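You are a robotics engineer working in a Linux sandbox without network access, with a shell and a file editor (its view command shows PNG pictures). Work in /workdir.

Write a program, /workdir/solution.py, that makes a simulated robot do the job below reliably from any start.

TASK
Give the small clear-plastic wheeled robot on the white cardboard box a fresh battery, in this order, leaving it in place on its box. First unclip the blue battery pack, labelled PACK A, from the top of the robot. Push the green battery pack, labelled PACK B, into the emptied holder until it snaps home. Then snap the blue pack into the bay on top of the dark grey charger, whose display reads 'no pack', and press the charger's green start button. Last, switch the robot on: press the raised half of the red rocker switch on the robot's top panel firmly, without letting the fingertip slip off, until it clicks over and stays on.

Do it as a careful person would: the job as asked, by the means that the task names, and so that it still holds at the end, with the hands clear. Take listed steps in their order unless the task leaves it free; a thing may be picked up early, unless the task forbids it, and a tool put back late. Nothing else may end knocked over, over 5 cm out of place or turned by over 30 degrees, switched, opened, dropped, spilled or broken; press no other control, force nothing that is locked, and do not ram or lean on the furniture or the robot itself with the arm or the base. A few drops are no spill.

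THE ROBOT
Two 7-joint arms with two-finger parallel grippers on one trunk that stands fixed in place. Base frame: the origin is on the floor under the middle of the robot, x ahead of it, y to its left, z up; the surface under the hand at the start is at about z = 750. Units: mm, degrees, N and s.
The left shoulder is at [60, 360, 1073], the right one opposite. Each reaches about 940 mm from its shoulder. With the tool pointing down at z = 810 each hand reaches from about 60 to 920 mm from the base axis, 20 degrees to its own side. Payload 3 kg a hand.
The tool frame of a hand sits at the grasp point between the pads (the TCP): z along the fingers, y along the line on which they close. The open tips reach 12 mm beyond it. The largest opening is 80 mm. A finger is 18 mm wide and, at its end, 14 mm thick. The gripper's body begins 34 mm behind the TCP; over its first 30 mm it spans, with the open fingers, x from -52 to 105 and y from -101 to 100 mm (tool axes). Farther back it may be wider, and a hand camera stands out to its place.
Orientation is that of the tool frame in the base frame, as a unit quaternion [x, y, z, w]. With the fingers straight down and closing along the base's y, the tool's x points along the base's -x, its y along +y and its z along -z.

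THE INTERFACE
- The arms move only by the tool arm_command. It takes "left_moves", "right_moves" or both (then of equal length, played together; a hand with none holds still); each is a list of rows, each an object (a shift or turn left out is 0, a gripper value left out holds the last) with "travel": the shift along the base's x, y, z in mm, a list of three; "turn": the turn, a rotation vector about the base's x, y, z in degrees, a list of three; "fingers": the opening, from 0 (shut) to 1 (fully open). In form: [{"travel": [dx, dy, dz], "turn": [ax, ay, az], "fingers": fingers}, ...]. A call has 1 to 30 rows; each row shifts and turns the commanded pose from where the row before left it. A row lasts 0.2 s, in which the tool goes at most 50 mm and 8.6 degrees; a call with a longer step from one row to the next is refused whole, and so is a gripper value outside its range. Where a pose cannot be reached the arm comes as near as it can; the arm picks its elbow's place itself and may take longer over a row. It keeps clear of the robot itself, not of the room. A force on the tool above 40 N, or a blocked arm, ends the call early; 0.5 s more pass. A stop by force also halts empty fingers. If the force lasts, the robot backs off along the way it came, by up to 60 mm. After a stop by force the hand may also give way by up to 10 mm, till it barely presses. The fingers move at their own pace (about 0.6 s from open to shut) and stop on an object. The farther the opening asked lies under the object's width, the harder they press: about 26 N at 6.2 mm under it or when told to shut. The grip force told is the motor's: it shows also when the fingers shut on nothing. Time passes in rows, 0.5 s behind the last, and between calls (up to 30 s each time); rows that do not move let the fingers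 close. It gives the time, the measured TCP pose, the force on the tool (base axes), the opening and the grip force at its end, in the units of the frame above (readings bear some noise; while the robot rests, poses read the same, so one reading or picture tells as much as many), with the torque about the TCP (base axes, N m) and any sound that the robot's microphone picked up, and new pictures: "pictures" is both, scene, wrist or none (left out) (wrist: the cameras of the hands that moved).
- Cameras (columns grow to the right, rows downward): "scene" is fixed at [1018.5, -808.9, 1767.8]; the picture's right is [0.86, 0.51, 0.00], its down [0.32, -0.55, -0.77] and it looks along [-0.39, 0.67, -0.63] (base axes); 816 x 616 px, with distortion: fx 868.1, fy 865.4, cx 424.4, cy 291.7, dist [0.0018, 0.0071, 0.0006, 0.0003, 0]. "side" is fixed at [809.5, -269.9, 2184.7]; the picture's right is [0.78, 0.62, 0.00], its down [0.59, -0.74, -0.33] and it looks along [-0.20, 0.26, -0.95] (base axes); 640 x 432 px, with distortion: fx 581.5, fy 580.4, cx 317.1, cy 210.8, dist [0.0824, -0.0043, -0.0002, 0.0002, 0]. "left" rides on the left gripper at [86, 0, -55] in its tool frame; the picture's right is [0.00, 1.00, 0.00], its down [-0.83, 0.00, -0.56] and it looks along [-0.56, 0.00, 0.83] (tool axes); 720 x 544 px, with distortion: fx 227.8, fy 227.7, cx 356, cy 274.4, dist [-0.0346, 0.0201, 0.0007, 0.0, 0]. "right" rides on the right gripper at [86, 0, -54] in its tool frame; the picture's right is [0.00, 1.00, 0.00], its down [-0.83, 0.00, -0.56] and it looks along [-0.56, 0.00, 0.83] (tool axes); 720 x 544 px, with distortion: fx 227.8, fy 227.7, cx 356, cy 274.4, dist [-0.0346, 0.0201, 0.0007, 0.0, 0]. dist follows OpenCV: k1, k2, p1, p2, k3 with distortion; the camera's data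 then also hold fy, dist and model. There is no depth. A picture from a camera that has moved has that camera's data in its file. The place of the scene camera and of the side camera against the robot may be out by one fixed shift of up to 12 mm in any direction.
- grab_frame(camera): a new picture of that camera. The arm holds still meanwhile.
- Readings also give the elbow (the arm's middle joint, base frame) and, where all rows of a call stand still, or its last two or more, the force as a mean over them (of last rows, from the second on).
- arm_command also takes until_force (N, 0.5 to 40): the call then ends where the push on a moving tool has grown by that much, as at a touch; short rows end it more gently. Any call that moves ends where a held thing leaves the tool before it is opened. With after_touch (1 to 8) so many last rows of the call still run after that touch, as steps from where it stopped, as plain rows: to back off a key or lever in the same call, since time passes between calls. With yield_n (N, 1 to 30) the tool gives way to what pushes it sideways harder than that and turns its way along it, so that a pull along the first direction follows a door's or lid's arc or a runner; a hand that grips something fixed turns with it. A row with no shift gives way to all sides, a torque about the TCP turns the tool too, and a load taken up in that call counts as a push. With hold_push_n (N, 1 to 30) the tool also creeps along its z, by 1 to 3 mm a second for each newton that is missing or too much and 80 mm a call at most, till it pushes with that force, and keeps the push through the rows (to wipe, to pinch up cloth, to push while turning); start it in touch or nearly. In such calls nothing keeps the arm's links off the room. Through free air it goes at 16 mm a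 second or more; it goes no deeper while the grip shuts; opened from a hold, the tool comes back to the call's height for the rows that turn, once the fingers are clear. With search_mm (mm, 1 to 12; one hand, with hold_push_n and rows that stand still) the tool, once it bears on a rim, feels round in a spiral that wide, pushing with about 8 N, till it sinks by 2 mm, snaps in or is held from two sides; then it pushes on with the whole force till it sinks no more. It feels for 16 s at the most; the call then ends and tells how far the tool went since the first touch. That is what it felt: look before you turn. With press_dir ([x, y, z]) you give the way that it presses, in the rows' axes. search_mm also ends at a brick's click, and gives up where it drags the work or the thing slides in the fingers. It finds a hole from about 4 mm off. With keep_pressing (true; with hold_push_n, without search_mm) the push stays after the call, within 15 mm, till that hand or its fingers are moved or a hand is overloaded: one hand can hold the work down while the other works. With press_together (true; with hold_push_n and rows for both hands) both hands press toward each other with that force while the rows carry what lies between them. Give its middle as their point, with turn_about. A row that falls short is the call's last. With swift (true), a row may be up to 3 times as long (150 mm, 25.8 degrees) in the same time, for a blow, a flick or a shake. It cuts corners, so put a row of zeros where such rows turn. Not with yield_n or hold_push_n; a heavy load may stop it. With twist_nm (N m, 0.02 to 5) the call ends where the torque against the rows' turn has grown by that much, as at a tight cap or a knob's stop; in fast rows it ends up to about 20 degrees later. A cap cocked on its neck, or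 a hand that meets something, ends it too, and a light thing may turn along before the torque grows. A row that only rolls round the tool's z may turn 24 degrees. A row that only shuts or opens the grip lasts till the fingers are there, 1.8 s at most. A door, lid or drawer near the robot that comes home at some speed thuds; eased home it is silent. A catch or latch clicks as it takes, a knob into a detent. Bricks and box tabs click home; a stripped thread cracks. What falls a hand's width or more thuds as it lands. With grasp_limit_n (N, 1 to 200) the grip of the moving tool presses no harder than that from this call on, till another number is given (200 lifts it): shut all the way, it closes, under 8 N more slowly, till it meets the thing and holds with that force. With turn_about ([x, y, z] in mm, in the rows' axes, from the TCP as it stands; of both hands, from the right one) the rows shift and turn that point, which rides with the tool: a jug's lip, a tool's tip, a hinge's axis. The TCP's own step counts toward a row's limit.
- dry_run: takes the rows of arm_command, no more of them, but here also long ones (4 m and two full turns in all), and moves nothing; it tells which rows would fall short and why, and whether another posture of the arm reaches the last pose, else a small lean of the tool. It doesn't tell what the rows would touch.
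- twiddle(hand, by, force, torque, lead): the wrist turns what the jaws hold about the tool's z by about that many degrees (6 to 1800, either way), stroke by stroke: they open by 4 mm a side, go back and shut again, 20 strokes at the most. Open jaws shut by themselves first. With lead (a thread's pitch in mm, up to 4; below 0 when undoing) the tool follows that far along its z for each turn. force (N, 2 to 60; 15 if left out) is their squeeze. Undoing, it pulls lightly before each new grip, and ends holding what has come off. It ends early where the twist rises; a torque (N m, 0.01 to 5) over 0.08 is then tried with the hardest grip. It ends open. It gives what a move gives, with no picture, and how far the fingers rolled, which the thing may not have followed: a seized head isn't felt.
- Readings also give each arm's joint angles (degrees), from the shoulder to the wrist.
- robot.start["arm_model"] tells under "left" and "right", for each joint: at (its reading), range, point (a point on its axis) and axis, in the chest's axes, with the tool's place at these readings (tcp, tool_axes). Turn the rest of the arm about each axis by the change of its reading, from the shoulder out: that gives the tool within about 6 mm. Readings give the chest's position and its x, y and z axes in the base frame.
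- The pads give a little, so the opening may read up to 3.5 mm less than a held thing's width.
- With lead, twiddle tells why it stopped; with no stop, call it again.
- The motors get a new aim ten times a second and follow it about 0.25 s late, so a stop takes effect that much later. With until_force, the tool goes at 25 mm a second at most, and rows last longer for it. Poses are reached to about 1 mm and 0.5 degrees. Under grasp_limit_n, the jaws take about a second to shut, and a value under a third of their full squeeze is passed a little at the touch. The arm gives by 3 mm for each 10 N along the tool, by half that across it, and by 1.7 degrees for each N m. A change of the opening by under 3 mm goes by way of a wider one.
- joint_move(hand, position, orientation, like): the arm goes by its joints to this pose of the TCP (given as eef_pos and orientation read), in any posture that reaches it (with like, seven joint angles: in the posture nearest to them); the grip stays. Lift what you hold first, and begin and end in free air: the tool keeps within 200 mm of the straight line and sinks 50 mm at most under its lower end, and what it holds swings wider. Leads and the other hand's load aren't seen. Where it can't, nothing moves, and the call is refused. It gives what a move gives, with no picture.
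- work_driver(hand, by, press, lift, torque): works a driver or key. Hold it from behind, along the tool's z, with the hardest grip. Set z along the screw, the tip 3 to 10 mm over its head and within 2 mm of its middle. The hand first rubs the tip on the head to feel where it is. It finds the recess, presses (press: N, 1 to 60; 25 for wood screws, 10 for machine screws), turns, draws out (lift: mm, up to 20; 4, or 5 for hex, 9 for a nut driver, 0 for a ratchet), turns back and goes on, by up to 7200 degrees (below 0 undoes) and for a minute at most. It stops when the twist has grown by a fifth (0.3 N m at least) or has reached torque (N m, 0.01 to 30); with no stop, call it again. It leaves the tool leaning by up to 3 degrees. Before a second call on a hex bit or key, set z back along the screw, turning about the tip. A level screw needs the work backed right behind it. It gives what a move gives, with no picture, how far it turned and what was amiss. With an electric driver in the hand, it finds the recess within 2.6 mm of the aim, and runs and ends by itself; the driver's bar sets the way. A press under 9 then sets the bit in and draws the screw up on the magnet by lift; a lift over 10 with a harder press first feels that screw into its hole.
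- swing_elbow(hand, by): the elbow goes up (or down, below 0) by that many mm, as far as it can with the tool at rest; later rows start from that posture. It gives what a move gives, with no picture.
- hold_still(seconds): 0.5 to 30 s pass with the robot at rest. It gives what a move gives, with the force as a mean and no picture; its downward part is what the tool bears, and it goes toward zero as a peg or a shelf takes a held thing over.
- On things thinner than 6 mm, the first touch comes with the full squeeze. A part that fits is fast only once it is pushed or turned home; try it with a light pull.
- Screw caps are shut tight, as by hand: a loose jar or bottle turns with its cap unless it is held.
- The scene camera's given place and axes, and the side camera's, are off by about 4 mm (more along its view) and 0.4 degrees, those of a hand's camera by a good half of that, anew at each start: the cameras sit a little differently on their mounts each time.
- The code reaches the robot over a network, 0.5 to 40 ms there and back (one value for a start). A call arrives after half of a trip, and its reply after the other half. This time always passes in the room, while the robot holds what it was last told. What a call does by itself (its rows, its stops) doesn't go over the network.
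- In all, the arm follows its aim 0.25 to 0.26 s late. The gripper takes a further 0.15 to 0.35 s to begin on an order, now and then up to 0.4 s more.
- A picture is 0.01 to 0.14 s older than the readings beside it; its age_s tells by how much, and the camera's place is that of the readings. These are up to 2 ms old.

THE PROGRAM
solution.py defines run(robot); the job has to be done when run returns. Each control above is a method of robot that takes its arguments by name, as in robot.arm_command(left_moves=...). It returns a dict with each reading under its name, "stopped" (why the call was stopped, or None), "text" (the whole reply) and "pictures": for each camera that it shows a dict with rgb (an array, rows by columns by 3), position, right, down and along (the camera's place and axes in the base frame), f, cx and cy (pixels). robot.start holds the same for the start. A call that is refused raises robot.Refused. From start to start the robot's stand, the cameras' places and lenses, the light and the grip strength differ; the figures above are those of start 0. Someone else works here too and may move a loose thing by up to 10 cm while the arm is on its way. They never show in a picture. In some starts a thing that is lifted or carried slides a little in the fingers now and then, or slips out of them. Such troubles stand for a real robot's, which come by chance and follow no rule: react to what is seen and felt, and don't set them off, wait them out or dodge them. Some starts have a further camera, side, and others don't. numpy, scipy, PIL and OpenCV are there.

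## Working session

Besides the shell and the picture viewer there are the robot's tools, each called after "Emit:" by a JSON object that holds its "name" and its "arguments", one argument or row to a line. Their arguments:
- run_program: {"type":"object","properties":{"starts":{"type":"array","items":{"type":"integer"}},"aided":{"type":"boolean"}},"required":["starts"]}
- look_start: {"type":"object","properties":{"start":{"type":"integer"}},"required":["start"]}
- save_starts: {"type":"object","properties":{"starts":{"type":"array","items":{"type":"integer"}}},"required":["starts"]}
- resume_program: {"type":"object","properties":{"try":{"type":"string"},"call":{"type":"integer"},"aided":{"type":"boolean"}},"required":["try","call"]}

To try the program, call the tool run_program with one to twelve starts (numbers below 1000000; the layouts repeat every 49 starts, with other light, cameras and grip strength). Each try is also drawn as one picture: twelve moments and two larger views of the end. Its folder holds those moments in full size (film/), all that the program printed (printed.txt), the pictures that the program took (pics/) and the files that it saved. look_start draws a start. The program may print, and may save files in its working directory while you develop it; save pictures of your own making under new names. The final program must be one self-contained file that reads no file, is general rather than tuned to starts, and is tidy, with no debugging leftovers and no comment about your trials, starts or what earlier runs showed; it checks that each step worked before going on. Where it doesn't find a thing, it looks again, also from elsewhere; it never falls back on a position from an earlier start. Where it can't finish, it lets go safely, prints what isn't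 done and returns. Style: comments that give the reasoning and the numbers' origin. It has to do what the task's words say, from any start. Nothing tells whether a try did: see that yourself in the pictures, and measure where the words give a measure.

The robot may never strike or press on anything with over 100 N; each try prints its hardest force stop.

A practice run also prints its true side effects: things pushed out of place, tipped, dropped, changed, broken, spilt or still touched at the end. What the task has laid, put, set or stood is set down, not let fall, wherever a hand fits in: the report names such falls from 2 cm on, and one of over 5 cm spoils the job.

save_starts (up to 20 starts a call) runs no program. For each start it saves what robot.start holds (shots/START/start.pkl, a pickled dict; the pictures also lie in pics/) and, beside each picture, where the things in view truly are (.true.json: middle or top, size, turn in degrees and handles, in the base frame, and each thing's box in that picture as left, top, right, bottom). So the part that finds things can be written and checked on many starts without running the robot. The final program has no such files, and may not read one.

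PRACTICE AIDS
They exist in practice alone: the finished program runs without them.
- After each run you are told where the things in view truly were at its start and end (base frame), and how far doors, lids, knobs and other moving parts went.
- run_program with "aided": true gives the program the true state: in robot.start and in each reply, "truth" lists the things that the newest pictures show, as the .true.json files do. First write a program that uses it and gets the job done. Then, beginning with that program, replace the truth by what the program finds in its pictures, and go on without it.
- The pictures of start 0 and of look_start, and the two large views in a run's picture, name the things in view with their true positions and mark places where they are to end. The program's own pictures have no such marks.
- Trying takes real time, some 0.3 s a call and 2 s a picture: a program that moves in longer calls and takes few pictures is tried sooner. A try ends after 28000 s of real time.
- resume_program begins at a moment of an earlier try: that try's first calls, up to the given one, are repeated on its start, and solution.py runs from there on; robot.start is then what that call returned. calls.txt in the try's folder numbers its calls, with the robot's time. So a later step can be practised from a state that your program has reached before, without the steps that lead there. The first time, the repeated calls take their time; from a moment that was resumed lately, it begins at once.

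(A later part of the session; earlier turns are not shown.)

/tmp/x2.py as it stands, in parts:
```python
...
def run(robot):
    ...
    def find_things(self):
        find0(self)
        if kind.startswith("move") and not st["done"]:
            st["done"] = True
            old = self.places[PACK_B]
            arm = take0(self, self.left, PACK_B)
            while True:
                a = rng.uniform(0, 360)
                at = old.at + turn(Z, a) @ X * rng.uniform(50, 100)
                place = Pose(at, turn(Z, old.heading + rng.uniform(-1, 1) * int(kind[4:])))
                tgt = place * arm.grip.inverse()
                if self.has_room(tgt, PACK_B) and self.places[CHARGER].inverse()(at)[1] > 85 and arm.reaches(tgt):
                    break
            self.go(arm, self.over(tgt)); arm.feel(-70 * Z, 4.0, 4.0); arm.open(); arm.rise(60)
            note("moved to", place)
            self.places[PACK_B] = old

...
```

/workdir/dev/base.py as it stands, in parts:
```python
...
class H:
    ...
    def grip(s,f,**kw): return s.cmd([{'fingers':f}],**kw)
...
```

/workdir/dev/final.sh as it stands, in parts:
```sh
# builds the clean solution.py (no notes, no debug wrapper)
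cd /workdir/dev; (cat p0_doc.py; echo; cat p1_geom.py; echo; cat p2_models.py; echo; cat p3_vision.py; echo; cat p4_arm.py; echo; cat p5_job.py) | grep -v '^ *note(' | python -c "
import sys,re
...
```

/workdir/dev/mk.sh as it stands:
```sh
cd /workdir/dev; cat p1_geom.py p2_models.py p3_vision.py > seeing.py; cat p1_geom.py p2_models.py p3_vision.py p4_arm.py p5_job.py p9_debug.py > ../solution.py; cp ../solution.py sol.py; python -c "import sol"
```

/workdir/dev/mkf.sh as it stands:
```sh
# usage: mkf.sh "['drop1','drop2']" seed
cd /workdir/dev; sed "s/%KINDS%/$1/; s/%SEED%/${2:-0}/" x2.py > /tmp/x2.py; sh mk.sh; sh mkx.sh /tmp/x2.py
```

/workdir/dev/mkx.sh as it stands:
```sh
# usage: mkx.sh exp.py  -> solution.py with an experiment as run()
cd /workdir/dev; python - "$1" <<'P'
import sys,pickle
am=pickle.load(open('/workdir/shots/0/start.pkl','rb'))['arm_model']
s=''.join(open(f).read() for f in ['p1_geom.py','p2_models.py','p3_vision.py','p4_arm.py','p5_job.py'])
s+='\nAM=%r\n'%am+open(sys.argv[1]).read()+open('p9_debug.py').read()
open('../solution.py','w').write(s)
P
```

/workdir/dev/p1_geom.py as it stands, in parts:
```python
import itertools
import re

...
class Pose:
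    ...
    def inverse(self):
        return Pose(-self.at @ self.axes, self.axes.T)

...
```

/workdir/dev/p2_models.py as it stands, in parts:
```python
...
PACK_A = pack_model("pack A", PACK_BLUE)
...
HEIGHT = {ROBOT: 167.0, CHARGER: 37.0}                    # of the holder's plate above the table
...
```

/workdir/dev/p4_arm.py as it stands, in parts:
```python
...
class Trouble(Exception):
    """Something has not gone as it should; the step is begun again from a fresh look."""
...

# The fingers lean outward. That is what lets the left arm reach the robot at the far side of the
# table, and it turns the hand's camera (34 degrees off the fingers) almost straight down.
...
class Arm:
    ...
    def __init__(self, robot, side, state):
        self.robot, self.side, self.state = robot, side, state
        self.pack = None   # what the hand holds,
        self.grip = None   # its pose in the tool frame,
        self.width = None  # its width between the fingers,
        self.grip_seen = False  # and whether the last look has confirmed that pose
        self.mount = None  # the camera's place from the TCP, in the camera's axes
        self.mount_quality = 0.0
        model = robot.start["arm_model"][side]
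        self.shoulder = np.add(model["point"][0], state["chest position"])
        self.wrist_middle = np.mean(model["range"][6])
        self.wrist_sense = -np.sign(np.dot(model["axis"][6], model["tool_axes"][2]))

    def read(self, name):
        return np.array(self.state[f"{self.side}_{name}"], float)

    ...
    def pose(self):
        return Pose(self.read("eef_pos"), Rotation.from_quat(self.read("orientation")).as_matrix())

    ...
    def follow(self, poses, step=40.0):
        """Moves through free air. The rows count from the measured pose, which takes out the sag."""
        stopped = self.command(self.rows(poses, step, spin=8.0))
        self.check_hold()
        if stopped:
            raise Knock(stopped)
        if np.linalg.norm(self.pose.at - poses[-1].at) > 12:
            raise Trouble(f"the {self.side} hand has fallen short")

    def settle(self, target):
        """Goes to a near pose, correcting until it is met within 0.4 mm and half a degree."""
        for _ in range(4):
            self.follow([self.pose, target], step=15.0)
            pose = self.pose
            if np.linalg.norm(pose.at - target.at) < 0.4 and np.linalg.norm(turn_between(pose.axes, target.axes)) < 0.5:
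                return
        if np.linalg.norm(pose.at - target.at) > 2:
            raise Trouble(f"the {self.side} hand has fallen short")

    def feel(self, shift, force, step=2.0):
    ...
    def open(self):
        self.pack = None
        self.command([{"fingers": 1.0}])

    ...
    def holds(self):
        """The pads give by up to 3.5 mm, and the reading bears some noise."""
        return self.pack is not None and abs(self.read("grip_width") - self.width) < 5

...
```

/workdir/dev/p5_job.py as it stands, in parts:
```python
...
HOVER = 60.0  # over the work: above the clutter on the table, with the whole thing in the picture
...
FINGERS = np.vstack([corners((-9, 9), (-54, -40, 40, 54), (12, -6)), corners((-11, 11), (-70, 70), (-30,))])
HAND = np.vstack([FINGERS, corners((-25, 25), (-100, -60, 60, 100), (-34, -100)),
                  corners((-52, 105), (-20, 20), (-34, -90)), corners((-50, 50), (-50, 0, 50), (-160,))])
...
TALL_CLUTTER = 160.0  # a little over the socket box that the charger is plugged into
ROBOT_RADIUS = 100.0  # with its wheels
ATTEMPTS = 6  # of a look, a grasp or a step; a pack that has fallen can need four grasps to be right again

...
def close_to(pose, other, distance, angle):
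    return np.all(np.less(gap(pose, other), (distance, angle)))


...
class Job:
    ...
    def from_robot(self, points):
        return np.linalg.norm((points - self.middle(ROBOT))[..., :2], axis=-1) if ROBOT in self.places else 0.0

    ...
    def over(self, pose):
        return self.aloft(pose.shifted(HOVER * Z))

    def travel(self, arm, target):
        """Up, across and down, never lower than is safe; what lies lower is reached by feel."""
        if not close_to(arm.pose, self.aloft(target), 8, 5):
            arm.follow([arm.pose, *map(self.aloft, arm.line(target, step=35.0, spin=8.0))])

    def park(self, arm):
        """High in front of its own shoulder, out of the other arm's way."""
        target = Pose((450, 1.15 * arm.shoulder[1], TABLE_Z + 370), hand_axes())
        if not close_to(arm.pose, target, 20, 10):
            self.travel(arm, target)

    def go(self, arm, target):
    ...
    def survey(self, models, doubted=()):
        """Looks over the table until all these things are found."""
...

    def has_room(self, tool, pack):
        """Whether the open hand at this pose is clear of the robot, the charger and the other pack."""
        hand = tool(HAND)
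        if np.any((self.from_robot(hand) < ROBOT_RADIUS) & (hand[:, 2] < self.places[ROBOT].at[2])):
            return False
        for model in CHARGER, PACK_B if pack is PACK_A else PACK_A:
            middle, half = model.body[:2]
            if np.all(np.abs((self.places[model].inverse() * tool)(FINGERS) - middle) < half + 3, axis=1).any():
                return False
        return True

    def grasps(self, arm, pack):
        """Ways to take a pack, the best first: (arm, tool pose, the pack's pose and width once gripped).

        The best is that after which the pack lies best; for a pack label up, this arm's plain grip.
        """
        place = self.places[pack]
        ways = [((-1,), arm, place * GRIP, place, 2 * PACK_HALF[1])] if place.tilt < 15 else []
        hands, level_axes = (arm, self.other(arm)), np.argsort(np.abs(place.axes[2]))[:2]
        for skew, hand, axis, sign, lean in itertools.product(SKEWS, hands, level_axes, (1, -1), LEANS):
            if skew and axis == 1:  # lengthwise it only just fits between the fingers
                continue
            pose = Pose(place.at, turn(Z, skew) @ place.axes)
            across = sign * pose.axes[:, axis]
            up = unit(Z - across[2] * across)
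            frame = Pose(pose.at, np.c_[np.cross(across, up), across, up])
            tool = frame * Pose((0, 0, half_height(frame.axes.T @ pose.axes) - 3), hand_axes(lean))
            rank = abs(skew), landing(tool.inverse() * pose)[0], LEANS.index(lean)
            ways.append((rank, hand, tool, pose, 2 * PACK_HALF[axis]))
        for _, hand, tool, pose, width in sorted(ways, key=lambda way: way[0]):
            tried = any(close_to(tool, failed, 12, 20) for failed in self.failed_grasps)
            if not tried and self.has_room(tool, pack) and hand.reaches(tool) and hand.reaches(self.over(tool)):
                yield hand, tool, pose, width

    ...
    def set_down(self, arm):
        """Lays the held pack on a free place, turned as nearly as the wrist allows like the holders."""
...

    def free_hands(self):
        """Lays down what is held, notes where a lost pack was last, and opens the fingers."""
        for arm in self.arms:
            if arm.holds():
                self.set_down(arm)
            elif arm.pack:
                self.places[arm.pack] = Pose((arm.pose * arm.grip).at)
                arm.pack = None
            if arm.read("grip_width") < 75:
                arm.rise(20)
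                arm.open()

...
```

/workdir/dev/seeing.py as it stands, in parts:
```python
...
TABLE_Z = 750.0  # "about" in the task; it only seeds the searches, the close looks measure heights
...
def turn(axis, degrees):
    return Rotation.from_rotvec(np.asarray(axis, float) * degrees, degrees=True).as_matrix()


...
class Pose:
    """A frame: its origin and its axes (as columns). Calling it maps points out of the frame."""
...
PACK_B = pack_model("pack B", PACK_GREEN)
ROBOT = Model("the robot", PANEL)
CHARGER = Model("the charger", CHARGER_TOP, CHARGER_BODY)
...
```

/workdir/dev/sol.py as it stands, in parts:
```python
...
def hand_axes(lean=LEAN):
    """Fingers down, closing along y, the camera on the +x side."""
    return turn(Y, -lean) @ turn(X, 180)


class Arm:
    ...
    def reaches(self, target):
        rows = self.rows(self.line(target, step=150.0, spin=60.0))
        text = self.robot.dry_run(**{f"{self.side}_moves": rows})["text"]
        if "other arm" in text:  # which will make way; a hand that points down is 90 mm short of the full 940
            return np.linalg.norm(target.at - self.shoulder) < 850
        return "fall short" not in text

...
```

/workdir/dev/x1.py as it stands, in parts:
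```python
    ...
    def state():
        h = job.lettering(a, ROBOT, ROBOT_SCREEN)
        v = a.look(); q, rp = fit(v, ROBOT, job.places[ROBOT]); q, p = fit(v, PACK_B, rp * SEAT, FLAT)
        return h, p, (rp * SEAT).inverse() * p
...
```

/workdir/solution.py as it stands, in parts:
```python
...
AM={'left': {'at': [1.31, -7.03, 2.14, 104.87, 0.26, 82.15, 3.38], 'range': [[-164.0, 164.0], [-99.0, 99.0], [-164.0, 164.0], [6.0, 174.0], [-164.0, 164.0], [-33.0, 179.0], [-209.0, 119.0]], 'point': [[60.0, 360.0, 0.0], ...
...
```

View /tmp/v/a.png

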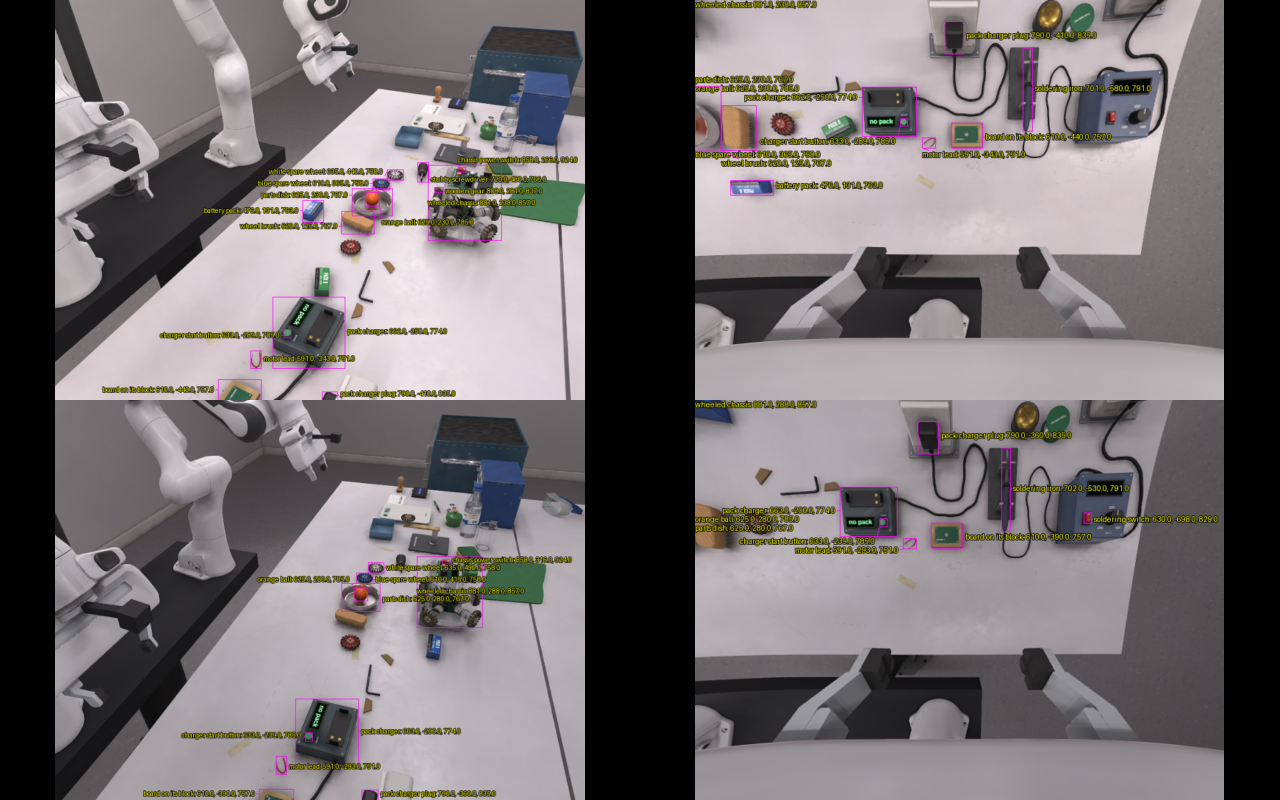

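```bash
cd /workdir; tail -32 runs/039_start16/calls.txt | head -20; cat > dev/x6.py <<'E'
def run(robot):
    if 'arm_model' not in robot.start: robot.start['arm_model']=AM
    job=Job(robot)
    job.places[ROBOT]=Pose((924.6,232.1,917.0))
    arm=job.left
    def show(): print('\n'.join(l for l in job.state['text'].splitlines() if 'left' in l and 'ft_' not in l and 'moment' not in l and 'grip' not in l))
    show()
    try:
        job.park(arm)
    except Trouble as t:
        print(t)
    show()
    target = Pose((450, 1.15 * arm.shoulder[1], TABLE_Z + 370), hand_axes())
    print(AM['left']['at'], AM['left']['range'])
    try:
        r=robot.joint_move(hand='left',position=list(target.at),orientation=list(Rotation.from_matrix(target.axes).as_quat()),like=list(AM['left']['at']))
        job.state.update(r); print(r['text'][:200]); show()
    except robot.Refused as e: print('refused',e)
E
sh dev/mkx.sh x6.py
```

```text
94 108.0 s dry_run
95 108.1 s dry_run
96 108.1 s dry_run
97 109.8 s arm_command
98 109.8 s dry_run
99 109.9 s dry_run
100 109.9 s dry_run
101 111.8 s arm_command
102 111.8 s dry_run
103 111.9 s dry_run
104 111.9 s dry_run
105 113.2 s arm_command
106 113.2 s dry_run
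107 113.3 s dry_run
108 113.3 s dry_run
109 114.4 s arm_command
110 114.4 s dry_run
111 114.5 s dry_run
112 114.5 s dry_run
113 115.6 s arm_command
```

Emit:
{"name": "resume_program", "arguments": {
  "try": "039_start16",
  "call": 108
}}

```text
start 16: the program ran to its end; ended at 120 s after 2 calls; force stops 0; side effects: none; picture: runs/040_start16/film.png
truly, at the start (base frame, mm): wheeled chassis middle [881.0, 238.0, 857.0], turned -90.0 degrees; pack charger middle [662.0, -250.0, 774.0], turned -90.0 degrees; charger start button middle [633.0, -289.0, 785.0], slid to -0.0 (shut 0.0, open 2.0); chassis power switch middle [858.0, 266.0, 924.0], turned to -12.0 degrees (shut -12.0, open 12.0)
truly, at the end (base frame, mm): wheeled chassis middle [881.0, 237.0, 857.0], turned -90.0 degrees; pack charger middle [662.0, -250.0, 774.0], turned -90.0 degrees; charger start button middle [633.0, -289.0, 785.0], slid to -0.0 (shut 0.0, open 2.0); chassis power switch middle [858.0, 266.0, 924.0], turned to -12.0 degrees (shut -12.0, open 12.0); board on its block middle [610.0, -440.0, 757.0], turned -90.0 degrees; blue spare wheel middle [610.0, 365.0, 758.0], turned -90.0 degrees; motor lead middle [591.0, -343.0, 751.0], turned -65.0 degrees; white spare wheel middle [635.0, 440.0, 758.0], turned -90.0 degrees; orange ball middle [625.0, 230.0, 785.0], turned -90.0 degrees; soldering iron middle [701.0, -580.0, 791.0], turned 0.0 degrees; pack charger plug middle [790.0, -410.0, 835.0], turned -90.0 degrees; parts dish middle [625.0, 230.0, 767.0], turned -90.0 degrees
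truly, parts that move: charger start button slides from 0 (shut) to 2 (open) mm: -0 at the start, -0 to -0 on the way, -0 at the end; chassis power switch turns from -12 (shut) to 12 (open) degrees: -12 at the start, -12 to -12 on the way, -12 at the end; speed dial turns from 0 (shut) to 270 (open) degrees: 0 at the start, 0 to 0 on the way, -0 at the end; kick button slides from 0 (shut) to 2 (open) mm: -0 at the start, -0 to -0 on the way, -0 at the end; roller button slides from 0 (shut) to 2 (open) mm: -0 at the start, -0 to -0 on the way, -0 at the end; zero button slides from 0 (shut) to 2 (open) mm: -0 at the start, -0 to -0 on the way, -0 at the end; wooden gear turns from 0 (shut) to 360 (open) degrees: 0 at the start, 0 to 0 on the way, 0 at the end; dribbler roller turns from 0 (shut) to 360 (open) degrees: -0 at the start, -0 to -0 on the way, -0 at the end

the left hand has fallen short
left hand out of reach, approached as far as the arm can: row 2 (row 2: joint 5, 6 at its end (1 is at the shoulder); short by 7.0 mm and 3.0 degrees)
left joints allow a turn about the tool's z of: [160.0, -160.0]
[1.31, -7.03, 2.14, 104.87, 0.26, 82.15, 3.38] [[-164.0, 164.0], [-99.0, 99.0], [-164.0, 164.0], [6.0, 174.0], [-164.0, 164.0], [-33.0, 179.0], [-209.0, 119.0]]
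time: 120.1
left_eef_pos: [449.8, 413.9, 1119.7]
left_orientation: [0.974, 0.001, 0.225, 0.0]
left_ft_force: [-0.5, 0.3, 0.0]
left_moment: [-0.02, 0.01, 0.01]
left_grip_width: 80.0
left_grip_force: 0.
```

```bash
cd /workdir; cat runs/040_start16/printed.txt | tail -12 | cut -c1-200; cat > dev/x6.py <<'E'
def run(robot):
    if 'arm_model' not in robot.start: robot.start['arm_model']=AM
    job=Job(robot)
    job.places[ROBOT]=Pose((924.1,282.1,917.0)); job.places[CHARGER]=Pose((686,-200,787)); job.places[PACK_B]=Pose((924,282,930))
    place=Pose((863.5,130.6,763))
    arm=job.left
    for yaw in range(-90,91,15):
        out=[]
        for lean in (0,26,34,42):
            tool=Pose(place.at,turn(Z,yaw))*Pose((0,0,10),hand_axes(lean))
            h=tool(HAND); low=h[:,2]<917
            out.append("%d: %3.0f %s"%(lean,job.from_robot(h[low]).min(),'R' if arm.reaches(tool) else '-'))
        print(yaw,out)
E
sh dev/mkx.sh x6.py; grep -n "" runs/039_start17/calls.txt | sed -n 84,100p
```

```text
the left hand has fallen short
left hand out of reach, approached as far as the arm can: row 2 (row 2: joint 5, 6 at its end (1 is at the shoulder); short by 7.0 mm and 3.0 degrees)
left joints allow a turn about the tool's z of: [160.0, -160.0]
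[1.31, -7.03, 2.14, 104.87, 0.26, 82.15, 3.38] [[-164.0, 164.0], [-99.0, 99.0], [-164.0, 164.0], [6.0, 174.0], [-164.0, 164.0], [-33.0, 179.0], [-209.0, 119.0]]
time: 120.1
left_eef_pos: [449.8, 413.9, 1119.7]
left_orientation: [0.974, 0.001, 0.225, 0.0]
left_ft_force: [-0.5, 0.3, 0.0]
left_moment: [-0.02, 0.01, 0.01]
left_grip_width: 80.0
left_grip_force: 0.

84:84 108.7 s arm_command
85:85 110.2 s arm_command
86:86 111.7 s arm_command
87:87 112.7 s arm_command
88:88 113.4 s arm_command
89:89 113.4 s dry_run
90:90 113.4 s dry_run
91:91 113.4 s dry_run
92:92 115.9 s arm_command
93:93 117.4 s arm_command
94:94 119.0 s dry_run
95:95 119.1 s dry_run
96:96 119.1 s dry_run
97:97 119.1 s dry_run
98:98 119.1 s dry_run
99:99 119.1 s dry_run
100:100 119.1 s dry_run
```

Emit:
{"name": "resume_program", "arguments": {
  "try": "039_start17",
  "call": 40
}}

```text
start 17: the program ran to its end; ended at 58 s after 52 calls; force stops 0; side effects: none; picture: runs/041_start17/film.png
truly, at the start (base frame, mm): wheeled chassis middle [881.0, 288.0, 857.0], turned -90.0 degrees; pack charger middle [663.0, -200.0, 774.0], turned -90.0 degrees; charger start button middle [633.0, -239.0, 785.0], slid to -0.0 (shut 0.0, open 2.0); chassis power switch middle [858.0, 316.0, 924.0], turned to -12.0 degrees (shut -12.0, open 12.0); roller button middle [854.0, 296.0, 922.0], slid to -0.0 (shut 0.0, open 2.0); orange ball middle [625.0, 280.0, 785.0], turned -90.0 degrees; kick button middle [854.0, 276.0, 922.0], slid to -0.0 (shut 0.0, open 2.0); speed dial middle [857.0, 250.0, 928.0], turned to 0.0 degrees (shut 0.0, open 270.0); spare battery pack middle [625.0, -65.0, 763.0], turned -66.0 degrees; zero button middle [886.0, 312.0, 922.0], slid to -0.0 (shut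 0.0, open 2.0); blue spare wheel middle [610.0, 415.0, 758.0], turned -90.0 degrees; parts dish middle [625.0, 280.0, 767.0], turned -90.0 degrees
truly, at the end (base frame, mm): wheeled chassis middle [881.0, 288.0, 857.0], turned -90.0 degrees; pack charger middle [663.0, -200.0, 774.0], turned -90.0 degrees; charger start button middle [633.0, -239.0, 785.0], slid to -0.0 (shut 0.0, open 2.0); chassis power switch middle [858.0, 316.0, 924.0], turned to -12.0 degrees (shut -12.0, open 12.0); speed dial middle [857.0, 250.0, 928.0], turned to 0.0 degrees (shut 0.0, open 270.0); kick button middle [854.0, 276.0, 922.0], slid to -0.0 (shut 0.0, open 2.0); roller button middle [854.0, 296.0, 922.0], slid to -0.0 (shut 0.0, open 2.0); zero button middle [886.0, 312.0, 922.0], slid to -0.0 (shut 0.0, open 2.0); second spoked wheel middle [838.0, 194.0, 806.0], turned to -0.0 degrees (shut 0.0, open 360.0); dribbler roller middle [810.0, 280.0, 828.0], turned to 0.0 degrees (shut 0.0, open 360.0); fourth spoked wheel middle [960.0, 226.0, 806.0], turned to 0.0 degrees (shut 0.0, open 360.0); battery pack middle [862.0, 122.0, 763.0], turned -90.0 degrees; kicker plate middle [824.0, 280.0, 802.0], slid to -0.0 (shut 0.0, open 12.0); wooden gear middle [808.0, 331.0, 837.0], turned to -0.0 degrees (shut 0.0, open 360.0); mailer box lid middle [860.0, 281.0, 782.0], turned to -0.0 degrees (shut 0.0, open 170.0); wood offcut middle [753.0, 60.0, 751.0], turned -50.0 degrees
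truly, parts that move: charger start button slides from 0 (shut) to 2 (open) mm: -0 at the start, -0 to -0 on the way, -0 at the end; chassis power switch turns from -12 (shut) to 12 (open) degrees: -12 at the start, -12 to -12 on the way, -12 at the end; roller button slides from 0 (shut) to 2 (open) mm: -0 at the start, -0 to -0 on the way, -0 at the end; kick button slides from 0 (shut) to 2 (open) mm: -0 at the start, -0 to -0 on the way, -0 at the end; speed dial turns from 0 (shut) to 270 (open) degrees: 0 at the start, 0 to 0 on the way, 0 at the end; zero button slides from 0 (shut) to 2 (open) mm: -0 at the start, -0 to -0 on the way, -0 at the end; soldering switch turns from -12 (shut) to 12 (open) degrees: -12 at the start, -12 to -12 on the way, -12 at the end; dribbler roller turns from 0 (shut) to 360 (open) degrees: -0 at the start, -0 to -0 on the way, 0 at the end
-90 ['0: 100 -', '26:  40 -', '34:  27 -', '42:  19 -']
-75 ['0:  97 -', '26:  27 -', '34:  13 -', '42:   7 -']
-60 ['0:  98 -', '26:  42 -', '34:  42 -', '42:  38 -']
-45 ['0:  72 -', '26:  34 R', '34:  27 R', '42:  22 R']
-30 ['0:  53 -', '26:  40 R', '34:  43 R', '42:  42 R']
-15 ['0:  51 -', '26:  51 R', '34:  53 R', '42:  54 R']
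0 ['0:  52 -', '26:  52 R', '34:  54 R', '42:  56 R']
15 ['0:  52 -', '26:  64 R', '34:  69 R', '42:  73 R']
30 ['0:  70 -', '26:  86 R', '34:  92 R', '42:  98 R']
45 ['0:  76 -', '26:  85 R', '34:  91 R', '42:  99 R']
60 ['0:  54 -', '26:  73 -', '34:  83 -', '42:  94 -']
75 ['0:  46 -', '26:  71 -', '34:  83 -', '42:  96 -']
90 ['0:  47 -', '26:  72 -', '34:  83 -', '42:  96 -']
```

```bash
cd /workdir/dev; python - <<'E'
s=open('p5_job.py').read()
def rep(old,new):
    global s
    assert s.count(old)==1,old
    s=s.replace(old,new)
rep('''    def has_room(self, tool, pack):
        """Whether the open hand at this pose is clear of the robot, the charger and the other pack."""
        hand = tool(HAND)
        if np.any((self.from_robot(hand) < ROBOT_RADIUS) & (hand[:, 2] < self.places[ROBOT].at[2])):
            return False
        for model in CHARGER, PACK_B if pack is PACK_A else PACK_A:
            middle, half = model.body[:2]
            if np.all(np.abs((self.places[model].inverse() * tool)(FINGERS) - middle) < half + 3, axis=1).any():
                return False
        return True
''','''    def tightness(self, tool, pack):
        """For the open hand at this pose: 0 if it is clear, 1 if it may pass between the robot's wheels, else 2."""
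        for model in CHARGER, PACK_B if pack is PACK_A else PACK_A:
            middle, half = model.body[:2]
            if np.all(np.abs((self.places[model].inverse() * tool)(FINGERS) - middle) < half + 3, axis=1).any():
                return 2
        hand = tool(HAND)
        low = hand[hand[:, 2] < self.places[ROBOT].at[2]]
        return sum(np.any(self.from_robot(low) < radius) for radius in (ROBOT_RADIUS, PLATE_RADIUS))
''')
rep('''        The best is that after which the pack lies best; for a pack label up, this arm's plain grip.
''','''        Of those with room, the best is that after which the pack lies best; for a pack label up, the plain grip.
''')
rep('''        for _, hand, tool, pose, width in sorted(ways, key=lambda way: way[0]):
            tried = any(close_to(tool, failed, 12, 20) for failed in self.failed_grasps)
            if not tried and self.has_room(tool, pack) and hand.reaches(tool) and hand.reaches(self.over(tool)):
''','''        for _, hand, tool, pose, width in sorted(ways, key=lambda way: (self.tightness(way[2], pack), way[0])):
            barred = self.tightness(tool, pack) == 2 or any(close_to(tool, at, 12, 20) for at in self.failed_grasps)
            if not barred and hand.reaches(tool) and hand.reaches(self.over(tool)):
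''')
rep('''ROBOT_RADIUS = 100.0  # with its wheels
''','''ROBOT_RADIUS, PLATE_RADIUS = 100.0, 80.0  # with its wheels, and without
''')
rep('''        """High in front of its own shoulder, out of the other arm's way."""
        target = Pose((450, 1.15 * arm.shoulder[1], TABLE_Z + 370), hand_axes())
        if not close_to(arm.pose, target, 20, 10):
            self.travel(arm, target)
''','''        if not close_to(arm.pose, arm.home, 20, 10):
            self.travel(arm, arm.home)
''')
rep('''    def free_hands(self):
        """Lays down what is held, notes where a lost pack was last, and opens the fingers."""
        for arm in self.arms:
            if arm.holds():
''','''    def unwind(self, arm):
        """After many turns a wrist can be against its stops. High up, the arm is free to take a fresh posture."""
        with contextlib.suppress(Shortfall):
            self.park(arm)
        if arm.pose.at[2] > self.table + HEIGHT[ROBOT] + 2 * HOVER:
            arm.swing_home()
        arm.cramped = False

    def free_hands(self):
        """Lays down what is held, notes where a lost pack was last, and opens the fingers."""
        for arm in self.arms:
            if arm.cramped:
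                self.unwind(arm)
            if arm.holds():
''')
open('p5_job.py','w').write(s)

s=open('p4_arm.py').read()
rep('''# The fingers lean outward.''','''class Shortfall(Trouble):
    """The arm is stretched, or a joint is at its stop."""


# The fingers lean outward.''')
rep('''        self.mount_quality = 0.0
''','''        self.mount_quality = 0.0
        self.cramped = False  # whether it has fallen short of a pose
''')
rep('''        self.wrist_middle =''','''        self.home = Pose((450, 1.15 * self.shoulder[1], TABLE_Z + 370), hand_axes())  # out of the other's way
        self.first_posture = list(model["at"])
        self.wrist_middle =''')
rep('''        if np.linalg.norm(self.pose.at - poses[-1].at) > 12:
            raise Trouble(f"the {self.side} hand has fallen short")
''','''        self.check_arrival(poses[-1], 12)

    def check_arrival(self, target, within):
        if np.linalg.norm(self.pose.at - target.at) > within:
            self.cramped = True
            raise Shortfall(f"the {self.side} hand has fallen short")

    def swing_home(self):
        """Goes home by the joints, into a posture like that of the start."""
        orientation = Rotation.from_matrix(self.home.axes).as_quat()
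        with contextlib.suppress(self.robot.Refused):
            self.state.update(self.robot.joint_move(hand=self.side, position=list(self.home.at),
                                                    orientation=list(orientation), like=self.first_posture))
''')
rep('''        if np.linalg.norm(pose.at - target.at) > 2:
            raise Trouble(f"the {self.side} hand has fallen short")
''','''        self.check_arrival(target, 2)
''')
open('p4_arm.py','w').write(s)
s=open('p1_geom.py').read()
rep('import itertools\n','import contextlib\nimport itertools\n')
open('p1_geom.py','w').write(s)
s=open('x2.py').read()
rep('self.has_room(tgt, PACK_B)','self.tightness(tgt, PACK_B) == 0')
open('x2.py','w').write(s)
E
cat p2_models.py | head -120
```

```text
# ---------------------------------------------------------------------- what the things look like
# Each thing is a rounded box, flat coloured patches, or both. Sizes (mm) are measured in rectified
# close-ups; colours are RGB relative to the white table top. In every frame z is up, the print
# reads along -y, and so the contacts of packs and holders lie toward -y.

def rect(x0, x1, y0, y1, z):
    return np.array([(x0, y0, z), (x1, y0, z), (x1, y1, z), (x0, y1, z)], float)


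def disc(x, y, radius, z):
    angles = np.radians(np.arange(0, 360, 30))
    return np.c_[x + radius * np.cos(angles), y + radius * np.sin(angles), np.full(12, z)]


class Model:
    """body is (middle, half sizes, edge radius, colour); patches are (outline, colour, sharp).

    Patches are listed from the lowest up. Only those with a sharp outline are used to measure.
    """

    def __init__(self, name, patches, body=None):
        self.name, self.patches, self.body = name, patches, body
        rows = []
        for number, (outline, colour, sharp) in enumerate(patches):
            if not sharp:
                continue
            for start, end in zip(outline, np.roll(outline, -1, axis=0)):
                along = unit(end - start)
                out = np.cross(along, Z)
                for point in self.spread(start, end):
                    covered = self.paint_at(point - out)[0] != number
                    beside, other = self.paint_at(point + 1.5 * out)
                    contrast = np.subtract(other, colour)
                    # The rim of a body is taken from its silhouette instead.
                    on_rim = body is not None and beside == -2
                    if not covered and not on_rim and np.linalg.norm(contrast) > 0.15:
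                        rows.append((point, along, out, contrast))
        self.patch_edges = rows

    @staticmethod
    def spread(start, end):
        """Points about 3 mm apart along an edge, clear of its corners."""
        count = max(1, round(np.linalg.norm(end - start) / 3))
        return start + np.outer((np.arange(count) + 0.5) / count, end - start)

    def paint_at(self, point):
        """The layer (patch number, -1 body, -2 surroundings) and colour seen from above."""
        for number, (outline, colour, _) in reversed(list(enumerate(self.patches))):
            if cv2.pointPolygonTest(np.float32(outline[:, :2]), tuple(point[:2]), False) >= 0:
                return number, colour
        if self.body and np.all(np.abs(point - self.body[0])[:2] <= self.body[1][:2]):
            return -1, self.body[3]
        return -2, WHITE

    def rim_step(self, point):
        """A vivid rim is told by its hue, which fades against white and black alike."""
        colour = self.paint_at(0.9 * point)[1] if point[2] > self.body[0][2] else self.body[3]
        hue = np.subtract(colour, np.mean(colour))
        return -hue if np.linalg.norm(hue) > 0.2 else np.subtract(WHITE, colour)

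    def box(self, margin=0.0):
        middle, half = self.body[:2]
        return middle + corners(*[(-size - margin, size + margin) for size in half])

    def edges(self, eye):
        """Points, directions, outward directions and colour steps of the edges seen from eye."""
        rows = list(self.patch_edges) if eye[2] > 0.25 * np.linalg.norm(eye) else []
        if self.body:
            middle, half, radius, colour = self.body
            core = np.subtract(half, radius)
            for axis, (i, j) in enumerate([(1, 2), (0, 2), (0, 1)]):
                along = np.eye(3)[axis]
                for side_i, side_j in corners((-1, 1), (-1, 1)):
                    offset = np.zeros(3)
                    offset[[i, j]] = side_i * core[i], side_j * core[j]
                    # The silhouette grazes the rounding at right angles to the line of sight.
                    sight = unit((eye - middle - offset) * (1 - along))
                    for out in np.cross(along, sight), np.cross(sight, along):
                        if out[i] * side_i > 0 and out[j] * side_j > 0:
                            line = middle + offset + radius * out
                            for point in self.spread(line - core[axis] * along, line + core[axis] * along):
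                                rows.append((point, along, out, self.rim_step(point)))
        return [np.array(column) for column in zip(*rows)]

    def template(self, rest, pixel):
        """The view from above in the attitude rest: picture, its middle's (x, y), its height."""
        shapes = [(self.box() @ rest.T, self.body[3])] if self.body else []
        if rest[2, 2] > 0.9:
            shapes += [(outline @ rest.T, colour) for outline, colour, _ in self.patches]
        points = np.vstack([shape for shape, _ in shapes])
        middle = (points.min(0) + points.max(0))[:2] / 2
        size = np.ceil((np.ptp(points, axis=0)[:2] + 12) / pixel).astype(int)
        fine = 6  # painted six times finer, so that edges fall between pixels
        canvas = np.ones((size[1] * fine, size[0] * fine, 3), np.float32)
        for shape, colour in shapes:
            outline = ((shape[:, :2] - middle) / pixel + size / 2) * fine
            cv2.fillConvexPoly(canvas, cv2.convexHull(np.int32(outline)), tuple(map(float, colour)))
        height = shapes[0][0][:, 2].max()
        return cv2.resize(canvas, tuple(size), interpolation=cv2.INTER_AREA), middle, height


WHITE = (1.0, 1.0, 1.0)
BLACK = (0.24, 0.24, 0.24)
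GOLD = (1.0, 0.85, 0.45)
PACK_GREEN = (0.27, 0.66, 0.36)
PACK_BLUE = (0.20, 0.42, 0.85)
PACK_HALF = np.array([17.0, 36.0, 13.0])


def pack_model(name, colour):
    """Blur eats into a dark thing on a bright ground, so the body is drawn 0.2 mm under its size."""
    lettering, top = np.add(colour, WHITE) / 2, PACK_HALF[2]
    label = [(rect(-16.5, -6.9, -35.5, 35.5, top), BLACK, True),
             (rect(3.2, 14.2, -16.2, 16.4, top), lettering * 1.1, True),
             (rect(-5.2, 0.0, -21.0, 32.0, top), lettering * 0.9, False)]
    return Model(name, label, (np.zeros(3), PACK_HALF - 0.2, 3.0, colour))


# The frames of the robot and of the charger have their origin on the plate of the holder, in its
# middle. The robot is known by its panel alone, which looks the same whatever is in the holder.
```

```bash
cd /workdir/dev; python - <<'E'
s=open('p5_job.py').read()
def rep(old,new):
    global s
    assert s.count(old)==1,old
    s=s.replace(old,new)
rep('''        """Lays down what is held, notes where a lost pack was last, and opens the fingers."""
        for arm in self.arms:
            if arm.cramped:
                self.unwind(arm)
            if arm.holds():
                self.set_down(arm)
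            elif arm.pack:
                self.places[arm.pack] = Pose((arm.pose * arm.grip).at)
                arm.pack = None
''','''        """Notes where a lost pack was last, lays down one that is held, and opens the fingers."""
        for arm in self.arms:
            if arm.pack and not arm.holds():
                self.places[arm.pack] = Pose((arm.pose * arm.grip).at)
                arm.pack = None
            if arm.cramped:
                self.unwind(arm)
            if arm.pack:
                self.set_down(arm)
''')
open('p5_job.py','w').write(s)
E
sh mkf.sh "['drop1','drop3','drop1','drop3','move180','slide2']" 2
```

```text
(no output)
```

Emit:
{"name": "run_program", "arguments": {
  "starts": [16,17,19],
  "aided": true
}}

```text
start 16: the program ran to its end; ended at 334 s after 272 calls; force stops 0; side effects: none; picture: runs/042_start16/film.png
truly, at the start (base frame, mm): wheeled chassis middle [881.0, 238.0, 857.0], turned -90.0 degrees; pack charger middle [662.0, -250.0, 774.0], turned -90.0 degrees; charger start button middle [633.0, -289.0, 785.0], slid to -0.0 (shut 0.0, open 2.0); chassis power switch middle [858.0, 266.0, 924.0], turned to -12.0 degrees (shut -12.0, open 12.0)
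truly, at the end (base frame, mm): wheeled chassis middle [883.0, 236.0, 857.0], turned -90.0 degrees; pack charger middle [662.0, -250.0, 774.0], turned -90.0 degrees; charger start button middle [633.0, -289.0, 785.0], slid to -0.0 (shut 0.0, open 2.0); chassis power switch middle [859.0, 265.0, 924.0], turned to 12.0 degrees (shut -12.0, open 12.0); board on its block middle [610.0, -440.0, 757.0], turned -90.0 degrees; blue spare wheel middle [610.0, 365.0, 758.0], turned -90.0 degrees; motor lead middle [591.0, -343.0, 751.0], turned -65.0 degrees; white spare wheel middle [635.0, 440.0, 758.0], turned -90.0 degrees; orange ball middle [625.0, 230.0, 785.0], turned -90.0 degrees; battery pack middle [687.0, -250.0, 800.0], turned -90.0 degrees; soldering iron middle [701.0, -580.0, 791.0], turned 0.0 degrees; pack charger plug middle [790.0, -410.0, 835.0], turned -90.0 degrees; parts dish middle [625.0, 230.0, 767.0], turned -90.0 degrees
truly, parts that move: charger start button slides from 0 (shut) to 2 (open) mm: -0 at the start, -0 to 2 on the way, -0 at the end; chassis power switch turns from -12 (shut) to 12 (open) degrees: -12 at the start, -12 to 12 on the way, 12 at the end; speed dial turns from 0 (shut) to 270 (open) degrees: 0 at the start, 0 to 0.3 on the way, 0.3 at the end; kick button slides from 0 (shut) to 2 (open) mm: -0 at the start, -0 to -0 on the way, -0 at the end; roller button slides from 0 (shut) to 2 (open) mm: -0 at the start, -0 to -0 on the way, -0 at the end; zero button slides from 0 (shut) to 2 (open) mm: -0 at the start, -0 to -0 on the way, -0 at the end; wooden gear turns from 0 (shut) to 360 (open) degrees: 0 at the start, 0 to 0 on the way, 0 at the end; dribbler roller turns from 0 (shut) to 360 (open) degrees: -0 at the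 start, -0 to -0 on the way, -0 at the end
FAULT drop1
Trouble: pack A is not between the fingers.
Done: pack B is in the robot, pack A is charging and the robot is on.

start 17: the program ran to its end; ended at 265 s after 226 calls; force stops 0; side effects: none; picture: runs/042_start17/film.png
truly, at the start (base frame, mm): wheeled chassis middle [881.0, 288.0, 857.0], turned -90.0 degrees; pack charger middle [663.0, -200.0, 774.0], turned -90.0 degrees; charger start button middle [633.0, -239.0, 785.0], slid to -0.0 (shut 0.0, open 2.0); chassis power switch middle [858.0, 316.0, 924.0], turned to -12.0 degrees (shut -12.0, open 12.0); roller button middle [854.0, 296.0, 922.0], slid to -0.0 (shut 0.0, open 2.0); orange ball middle [625.0, 280.0, 785.0], turned -90.0 degrees; kick button middle [854.0, 276.0, 922.0], slid to -0.0 (shut 0.0, open 2.0); speed dial middle [857.0, 250.0, 928.0], turned to 0.0 degrees (shut 0.0, open 270.0); spare battery pack middle [625.0, -65.0, 763.0], turned -66.0 degrees; zero button middle [886.0, 312.0, 922.0], slid to -0.0 (shut 0.0, open 2.0); blue spare wheel middle [610.0, 415.0, 758.0], turned -90.0 degrees; parts dish middle [625.0, 280.0, 767.0], turned -90.0 degrees
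truly, at the end (base frame, mm): wheeled chassis middle [882.0, 288.0, 857.0], turned -90.0 degrees; pack charger middle [661.0, -200.0, 774.0], turned -90.0 degrees; charger start button middle [632.0, -239.0, 785.0], slid to -0.0 (shut 0.0, open 2.0); chassis power switch middle [859.0, 316.0, 924.0], turned to 12.0 degrees (shut -12.0, open 12.0); blue spare wheel middle [610.0, 415.0, 758.0], turned -90.0 degrees; board on its block middle [610.0, -390.0, 757.0], turned -90.0 degrees; orange ball middle [625.0, 280.0, 785.0], turned -90.0 degrees; motor lead middle [591.0, -293.0, 751.0], turned -65.0 degrees; white spare wheel middle [635.0, 490.0, 758.0], turned -90.0 degrees; soldering iron middle [702.0, -530.0, 791.0], turned 0.0 degrees; parts dish middle [625.0, 280.0, 767.0], turned -90.0 degrees; pack charger plug middle [790.0, -360.0, 835.0], turned -90.0 degrees; soldering switch middle [630.0, -698.0, 829.0], turned to -12.0 degrees (shut -12.0, open 12.0)
truly, parts that move: charger start button slides from 0 (shut) to 2 (open) mm: -0 at the start, -0 to 2 on the way, -0 at the end; chassis power switch turns from -12 (shut) to 12 (open) degrees: -12 at the start, -12 to 12 on the way, 12 at the end; roller button slides from 0 (shut) to 2 (open) mm: -0 at the start, -0 to -0 on the way, -0 at the end; kick button slides from 0 (shut) to 2 (open) mm: -0 at the start, -0 to -0 on the way, -0 at the end; speed dial turns from 0 (shut) to 270 (open) degrees: 0 at the start, 0 to 0 on the way, 0 at the end; zero button slides from 0 (shut) to 2 (open) mm: -0 at the start, -0 to -0 on the way, -0 at the end; soldering switch turns from -12 (shut) to 12 (open) degrees: -12 at the start, -12 to -12 on the way, -12 at the end; dribbler roller turns from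 0 (shut) to 360 (open) degrees: -0 at the start, -0 to -0 on the way, -0 at the end
FAULT drop1
Trouble: pack A is not between the fingers.
Done: pack B is in the robot, pack A is charging and the robot is on.

start 19: the program ran to its end; ended at 292 s after 263 calls; force stops 0; side effects: none; picture: runs/042_start19/film.png
truly, at the start (base frame, mm): wheeled chassis middle [831.0, 288.0, 857.0], turned -90.0 degrees; pack charger middle [612.0, -200.0, 774.0], turned -90.0 degrees; charger start button middle [583.0, -239.0, 785.0], slid to -0.0 (shut 0.0, open 2.0); chassis power switch middle [808.0, 316.0, 924.0], turned to -12.0 degrees (shut -12.0, open 12.0); spare battery pack middle [575.0, -65.0, 763.0], turned -66.0 degrees; speed dial middle [807.0, 250.0, 928.0], turned to 0.0 degrees (shut 0.0, open 270.0); kick button middle [804.0, 276.0, 922.0], slid to -0.0 (shut 0.0, open 2.0); roller button middle [804.0, 296.0, 922.0], slid to -0.0 (shut 0.0, open 2.0)
truly, at the end (base frame, mm): wheeled chassis middle [832.0, 288.0, 857.0], turned -90.0 degrees; pack charger middle [611.0, -200.0, 774.0], turned -90.0 degrees; charger start button middle [582.0, -239.0, 785.0], slid to -0.0 (shut 0.0, open 2.0); chassis power switch middle [808.0, 316.0, 924.0], turned to 12.0 degrees (shut -12.0, open 12.0); blue spare wheel middle [560.0, 415.0, 758.0], turned -90.0 degrees; board on its block middle [560.0, -390.0, 757.0], turned -90.0 degrees; orange ball middle [575.0, 280.0, 785.0], turned -90.0 degrees; soldering iron middle [651.0, -530.0, 791.0], turned 0.0 degrees; white spare wheel middle [585.0, 490.0, 758.0], turned -90.0 degrees; motor lead middle [541.0, -293.0, 751.0], turned -65.0 degrees; parts dish middle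 [575.0, 280.0, 767.0], turned -90.0 degrees; pack charger plug middle [740.0, -360.0, 835.0], turned -90.0 degrees; roller button middle [804.0, 296.0, 922.0], slid to -0.0 (shut 0.0, open 2.0); battery pack middle [636.0, -200.0, 800.0], turned -90.0 degrees; soldering switch middle [580.0, -698.0, 829.0], turned to -12.0 degrees (shut -12.0, open 12.0); wooden gear middle [758.0, 332.0, 837.0], turned to -0.0 degrees (shut 0.0, open 360.0)
truly, parts that move: charger start button slides from 0 (shut) to 2 (open) mm: -0 at the start, -0 to 2 on the way, -0 at the end; chassis power switch turns from -12 (shut) to 12 (open) degrees: -12 at the start, -12 to 12 on the way, 12 at the end; speed dial turns from 0 (shut) to 270 (open) degrees: 0 at the start, 0 to 0 on the way, 0 at the end; kick button slides from 0 (shut) to 2 (open) mm: -0 at the start, -0 to -0 on the way, -0 at the end; roller button slides from 0 (shut) to 2 (open) mm: -0 at the start, -0 to -0 on the way, -0 at the end; soldering switch turns from -12 (shut) to 12 (open) degrees: -12 at the start, -12 to -12 on the way, -12 at the end; zero button slides from 0 (shut) to 2 (open) mm: -0 at the start, -0 to -0 on the way, -0 at the end; dribbler roller turns from 0 (shut) to 360 (open) degrees: -0 at the start, -0 to -0 on the way, 0 at the end
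FAULT drop1
Trouble: pack A is not between the fingers.
Trouble: the hand has met something on the way to pack A.
Done: pack B is in the robot, pack A is charging and the robot is on.
```

```bash
cd /workdir; cat > dev/x6.py <<'E'
_job_run = run
def run(robot):
    if 'arm_model' not in robot.start: robot.start['arm_model']=AM
    find0=Job.find_things
    def find(self):
        find0(self)
        self.survey([PACK_A])
    Job.find_things=find
    un0=Job.unwind
    def un(self,arm):
        print('unwind', arm.side, arm.read('joint angles')); un0(self,arm); print('->', arm.read('joint angles'))
    Job.unwind=un
    _job_run(robot)
E
sh dev/mkx.sh x6.py
```

```text
(no output)
```

Emit:
{"name": "resume_program", "arguments": {
  "try": "039_start16",
  "call": 108
}}

```text
start 16: the program ran to its end; ended at 444 s after 272 calls; force stops 0; side effects: none; picture: runs/043_start16/film.png
truly, at the start (base frame, mm): wheeled chassis middle [881.0, 238.0, 857.0], turned -90.0 degrees; pack charger middle [662.0, -250.0, 774.0], turned -90.0 degrees; charger start button middle [633.0, -289.0, 785.0], slid to -0.0 (shut 0.0, open 2.0); chassis power switch middle [858.0, 266.0, 924.0], turned to -12.0 degrees (shut -12.0, open 12.0)
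truly, at the end (base frame, mm): wheeled chassis middle [882.0, 237.0, 857.0], turned -90.0 degrees; pack charger middle [662.0, -250.0, 774.0], turned -90.0 degrees; charger start button middle [632.0, -289.0, 785.0], slid to -0.0 (shut 0.0, open 2.0); chassis power switch middle [859.0, 266.0, 924.0], turned to 12.0 degrees (shut -12.0, open 12.0); blue spare wheel middle [610.0, 365.0, 758.0], turned -90.0 degrees; board on its block middle [610.0, -440.0, 757.0], turned -90.0 degrees; motor lead middle [591.0, -343.0, 751.0], turned -65.0 degrees; white spare wheel middle [635.0, 440.0, 758.0], turned -90.0 degrees; orange ball middle [625.0, 230.0, 785.0], turned -90.0 degrees; battery pack middle [686.0, -250.0, 800.0], turned -90.0 degrees; soldering iron middle [701.0, -580.0, 791.0], turned 0.0 degrees; parts dish middle [625.0, 230.0, 767.0], turned -90.0 degrees; pack charger plug middle [790.0, -410.0, 835.0], turned -90.0 degrees
truly, parts that move: charger start button slides from 0 (shut) to 2 (open) mm: -0 at the start, -0 to 2 on the way, -0 at the end; chassis power switch turns from -12 (shut) to 12 (open) degrees: -12 at the start, -12 to 12 on the way, 12 at the end; wooden gear turns from 0 (shut) to 360 (open) degrees: 0 at the start, 0 to 0 on the way, -0 at the end; roller button slides from 0 (shut) to 2 (open) mm: -0 at the start, -0 to -0 on the way, -0 at the end; speed dial turns from 0 (shut) to 270 (open) degrees: -0 at the start, -0 to -0 on the way, 0 at the end; kick button slides from 0 (shut) to 2 (open) mm: -0 at the start, -0 to -0 on the way, -0 at the end; zero button slides from 0 (shut) to 2 (open) mm: -0 at the start, -0 to -0 on the way, -0 at the end; dribbler roller turns from 0 (shut) to 360 (open) degrees: -0 at the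 start, -0 to -0 on the way, 0 at the end
Trouble: the left hand has fallen short.
unwind left [ 121.6   27.6 -125.1  134.9 -162.7  -33.1  -42.1]
-> [  51.4  -70.2  -49.6  153.8  -60.5   66.3 -144.9]
Trouble: pack A has not come down on the table.
Done: pack B is in the robot, pack A is charging and the robot is on.
```

Emit:
{"name": "resume_program", "arguments": {
  "try": "039_start17",
  "call": 40
}}

```text
start 17: the program ran to its end; ended at 301 s after 219 calls; force stops 0; side effects: none; picture: runs/044_start17/film.png
truly, at the start (base frame, mm): wheeled chassis middle [881.0, 288.0, 857.0], turned -90.0 degrees; pack charger middle [663.0, -200.0, 774.0], turned -90.0 degrees; charger start button middle [633.0, -239.0, 785.0], slid to -0.0 (shut 0.0, open 2.0); chassis power switch middle [858.0, 316.0, 924.0], turned to -12.0 degrees (shut -12.0, open 12.0); roller button middle [854.0, 296.0, 922.0], slid to -0.0 (shut 0.0, open 2.0); orange ball middle [625.0, 280.0, 785.0], turned -90.0 degrees; kick button middle [854.0, 276.0, 922.0], slid to -0.0 (shut 0.0, open 2.0); speed dial middle [857.0, 250.0, 928.0], turned to 0.0 degrees (shut 0.0, open 270.0); spare battery pack middle [625.0, -65.0, 763.0], turned -66.0 degrees; zero button middle [886.0, 312.0, 922.0], slid to -0.0 (shut 0.0, open 2.0); blue spare wheel middle [610.0, 415.0, 758.0], turned -90.0 degrees; parts dish middle [625.0, 280.0, 767.0], turned -90.0 degrees
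truly, at the end (base frame, mm): wheeled chassis middle [881.0, 288.0, 857.0], turned -90.0 degrees; pack charger middle [662.0, -200.0, 774.0], turned -90.0 degrees; charger start button middle [632.0, -239.0, 785.0], slid to -0.0 (shut 0.0, open 2.0); chassis power switch middle [858.0, 316.0, 924.0], turned to 12.0 degrees (shut -12.0, open 12.0); blue spare wheel middle [610.0, 415.0, 758.0], turned -90.0 degrees; board on its block middle [610.0, -390.0, 757.0], turned -90.0 degrees; orange ball middle [625.0, 280.0, 785.0], turned -90.0 degrees; motor lead middle [591.0, -293.0, 751.0], turned -65.0 degrees; white spare wheel middle [635.0, 490.0, 758.0], turned -90.0 degrees; soldering iron middle [702.0, -530.0, 791.0], turned 0.0 degrees; parts dish middle [625.0, 280.0, 767.0], turned -90.0 degrees; pack charger plug middle [790.0, -360.0, 835.0], turned -90.0 degrees; soldering switch middle [630.0, -698.0, 829.0], turned to -12.0 degrees (shut -12.0, open 12.0)
truly, parts that move: charger start button slides from 0 (shut) to 2 (open) mm: -0 at the start, -0 to 2 on the way, -0 at the end; chassis power switch turns from -12 (shut) to 12 (open) degrees: -12 at the start, -12 to 12 on the way, 12 at the end; roller button slides from 0 (shut) to 2 (open) mm: -0 at the start, -0 to -0 on the way, -0 at the end; kick button slides from 0 (shut) to 2 (open) mm: -0 at the start, -0 to -0 on the way, -0 at the end; speed dial turns from 0 (shut) to 270 (open) degrees: 0 at the start, 0 to 0 on the way, 0 at the end; zero button slides from 0 (shut) to 2 (open) mm: -0 at the start, -0 to -0 on the way, -0 at the end; second spoked wheel turns from 0 (shut) to 360 (open) degrees: -0 at the start, -0 to -0 on the way, 0 at the end; dribbler roller turns from 0 (shut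) to 360 (open) degrees: 0 at the start, 0 to 0 on the way, 0 at the end
Done: pack B is in the robot, pack A is charging and the robot is on.
```

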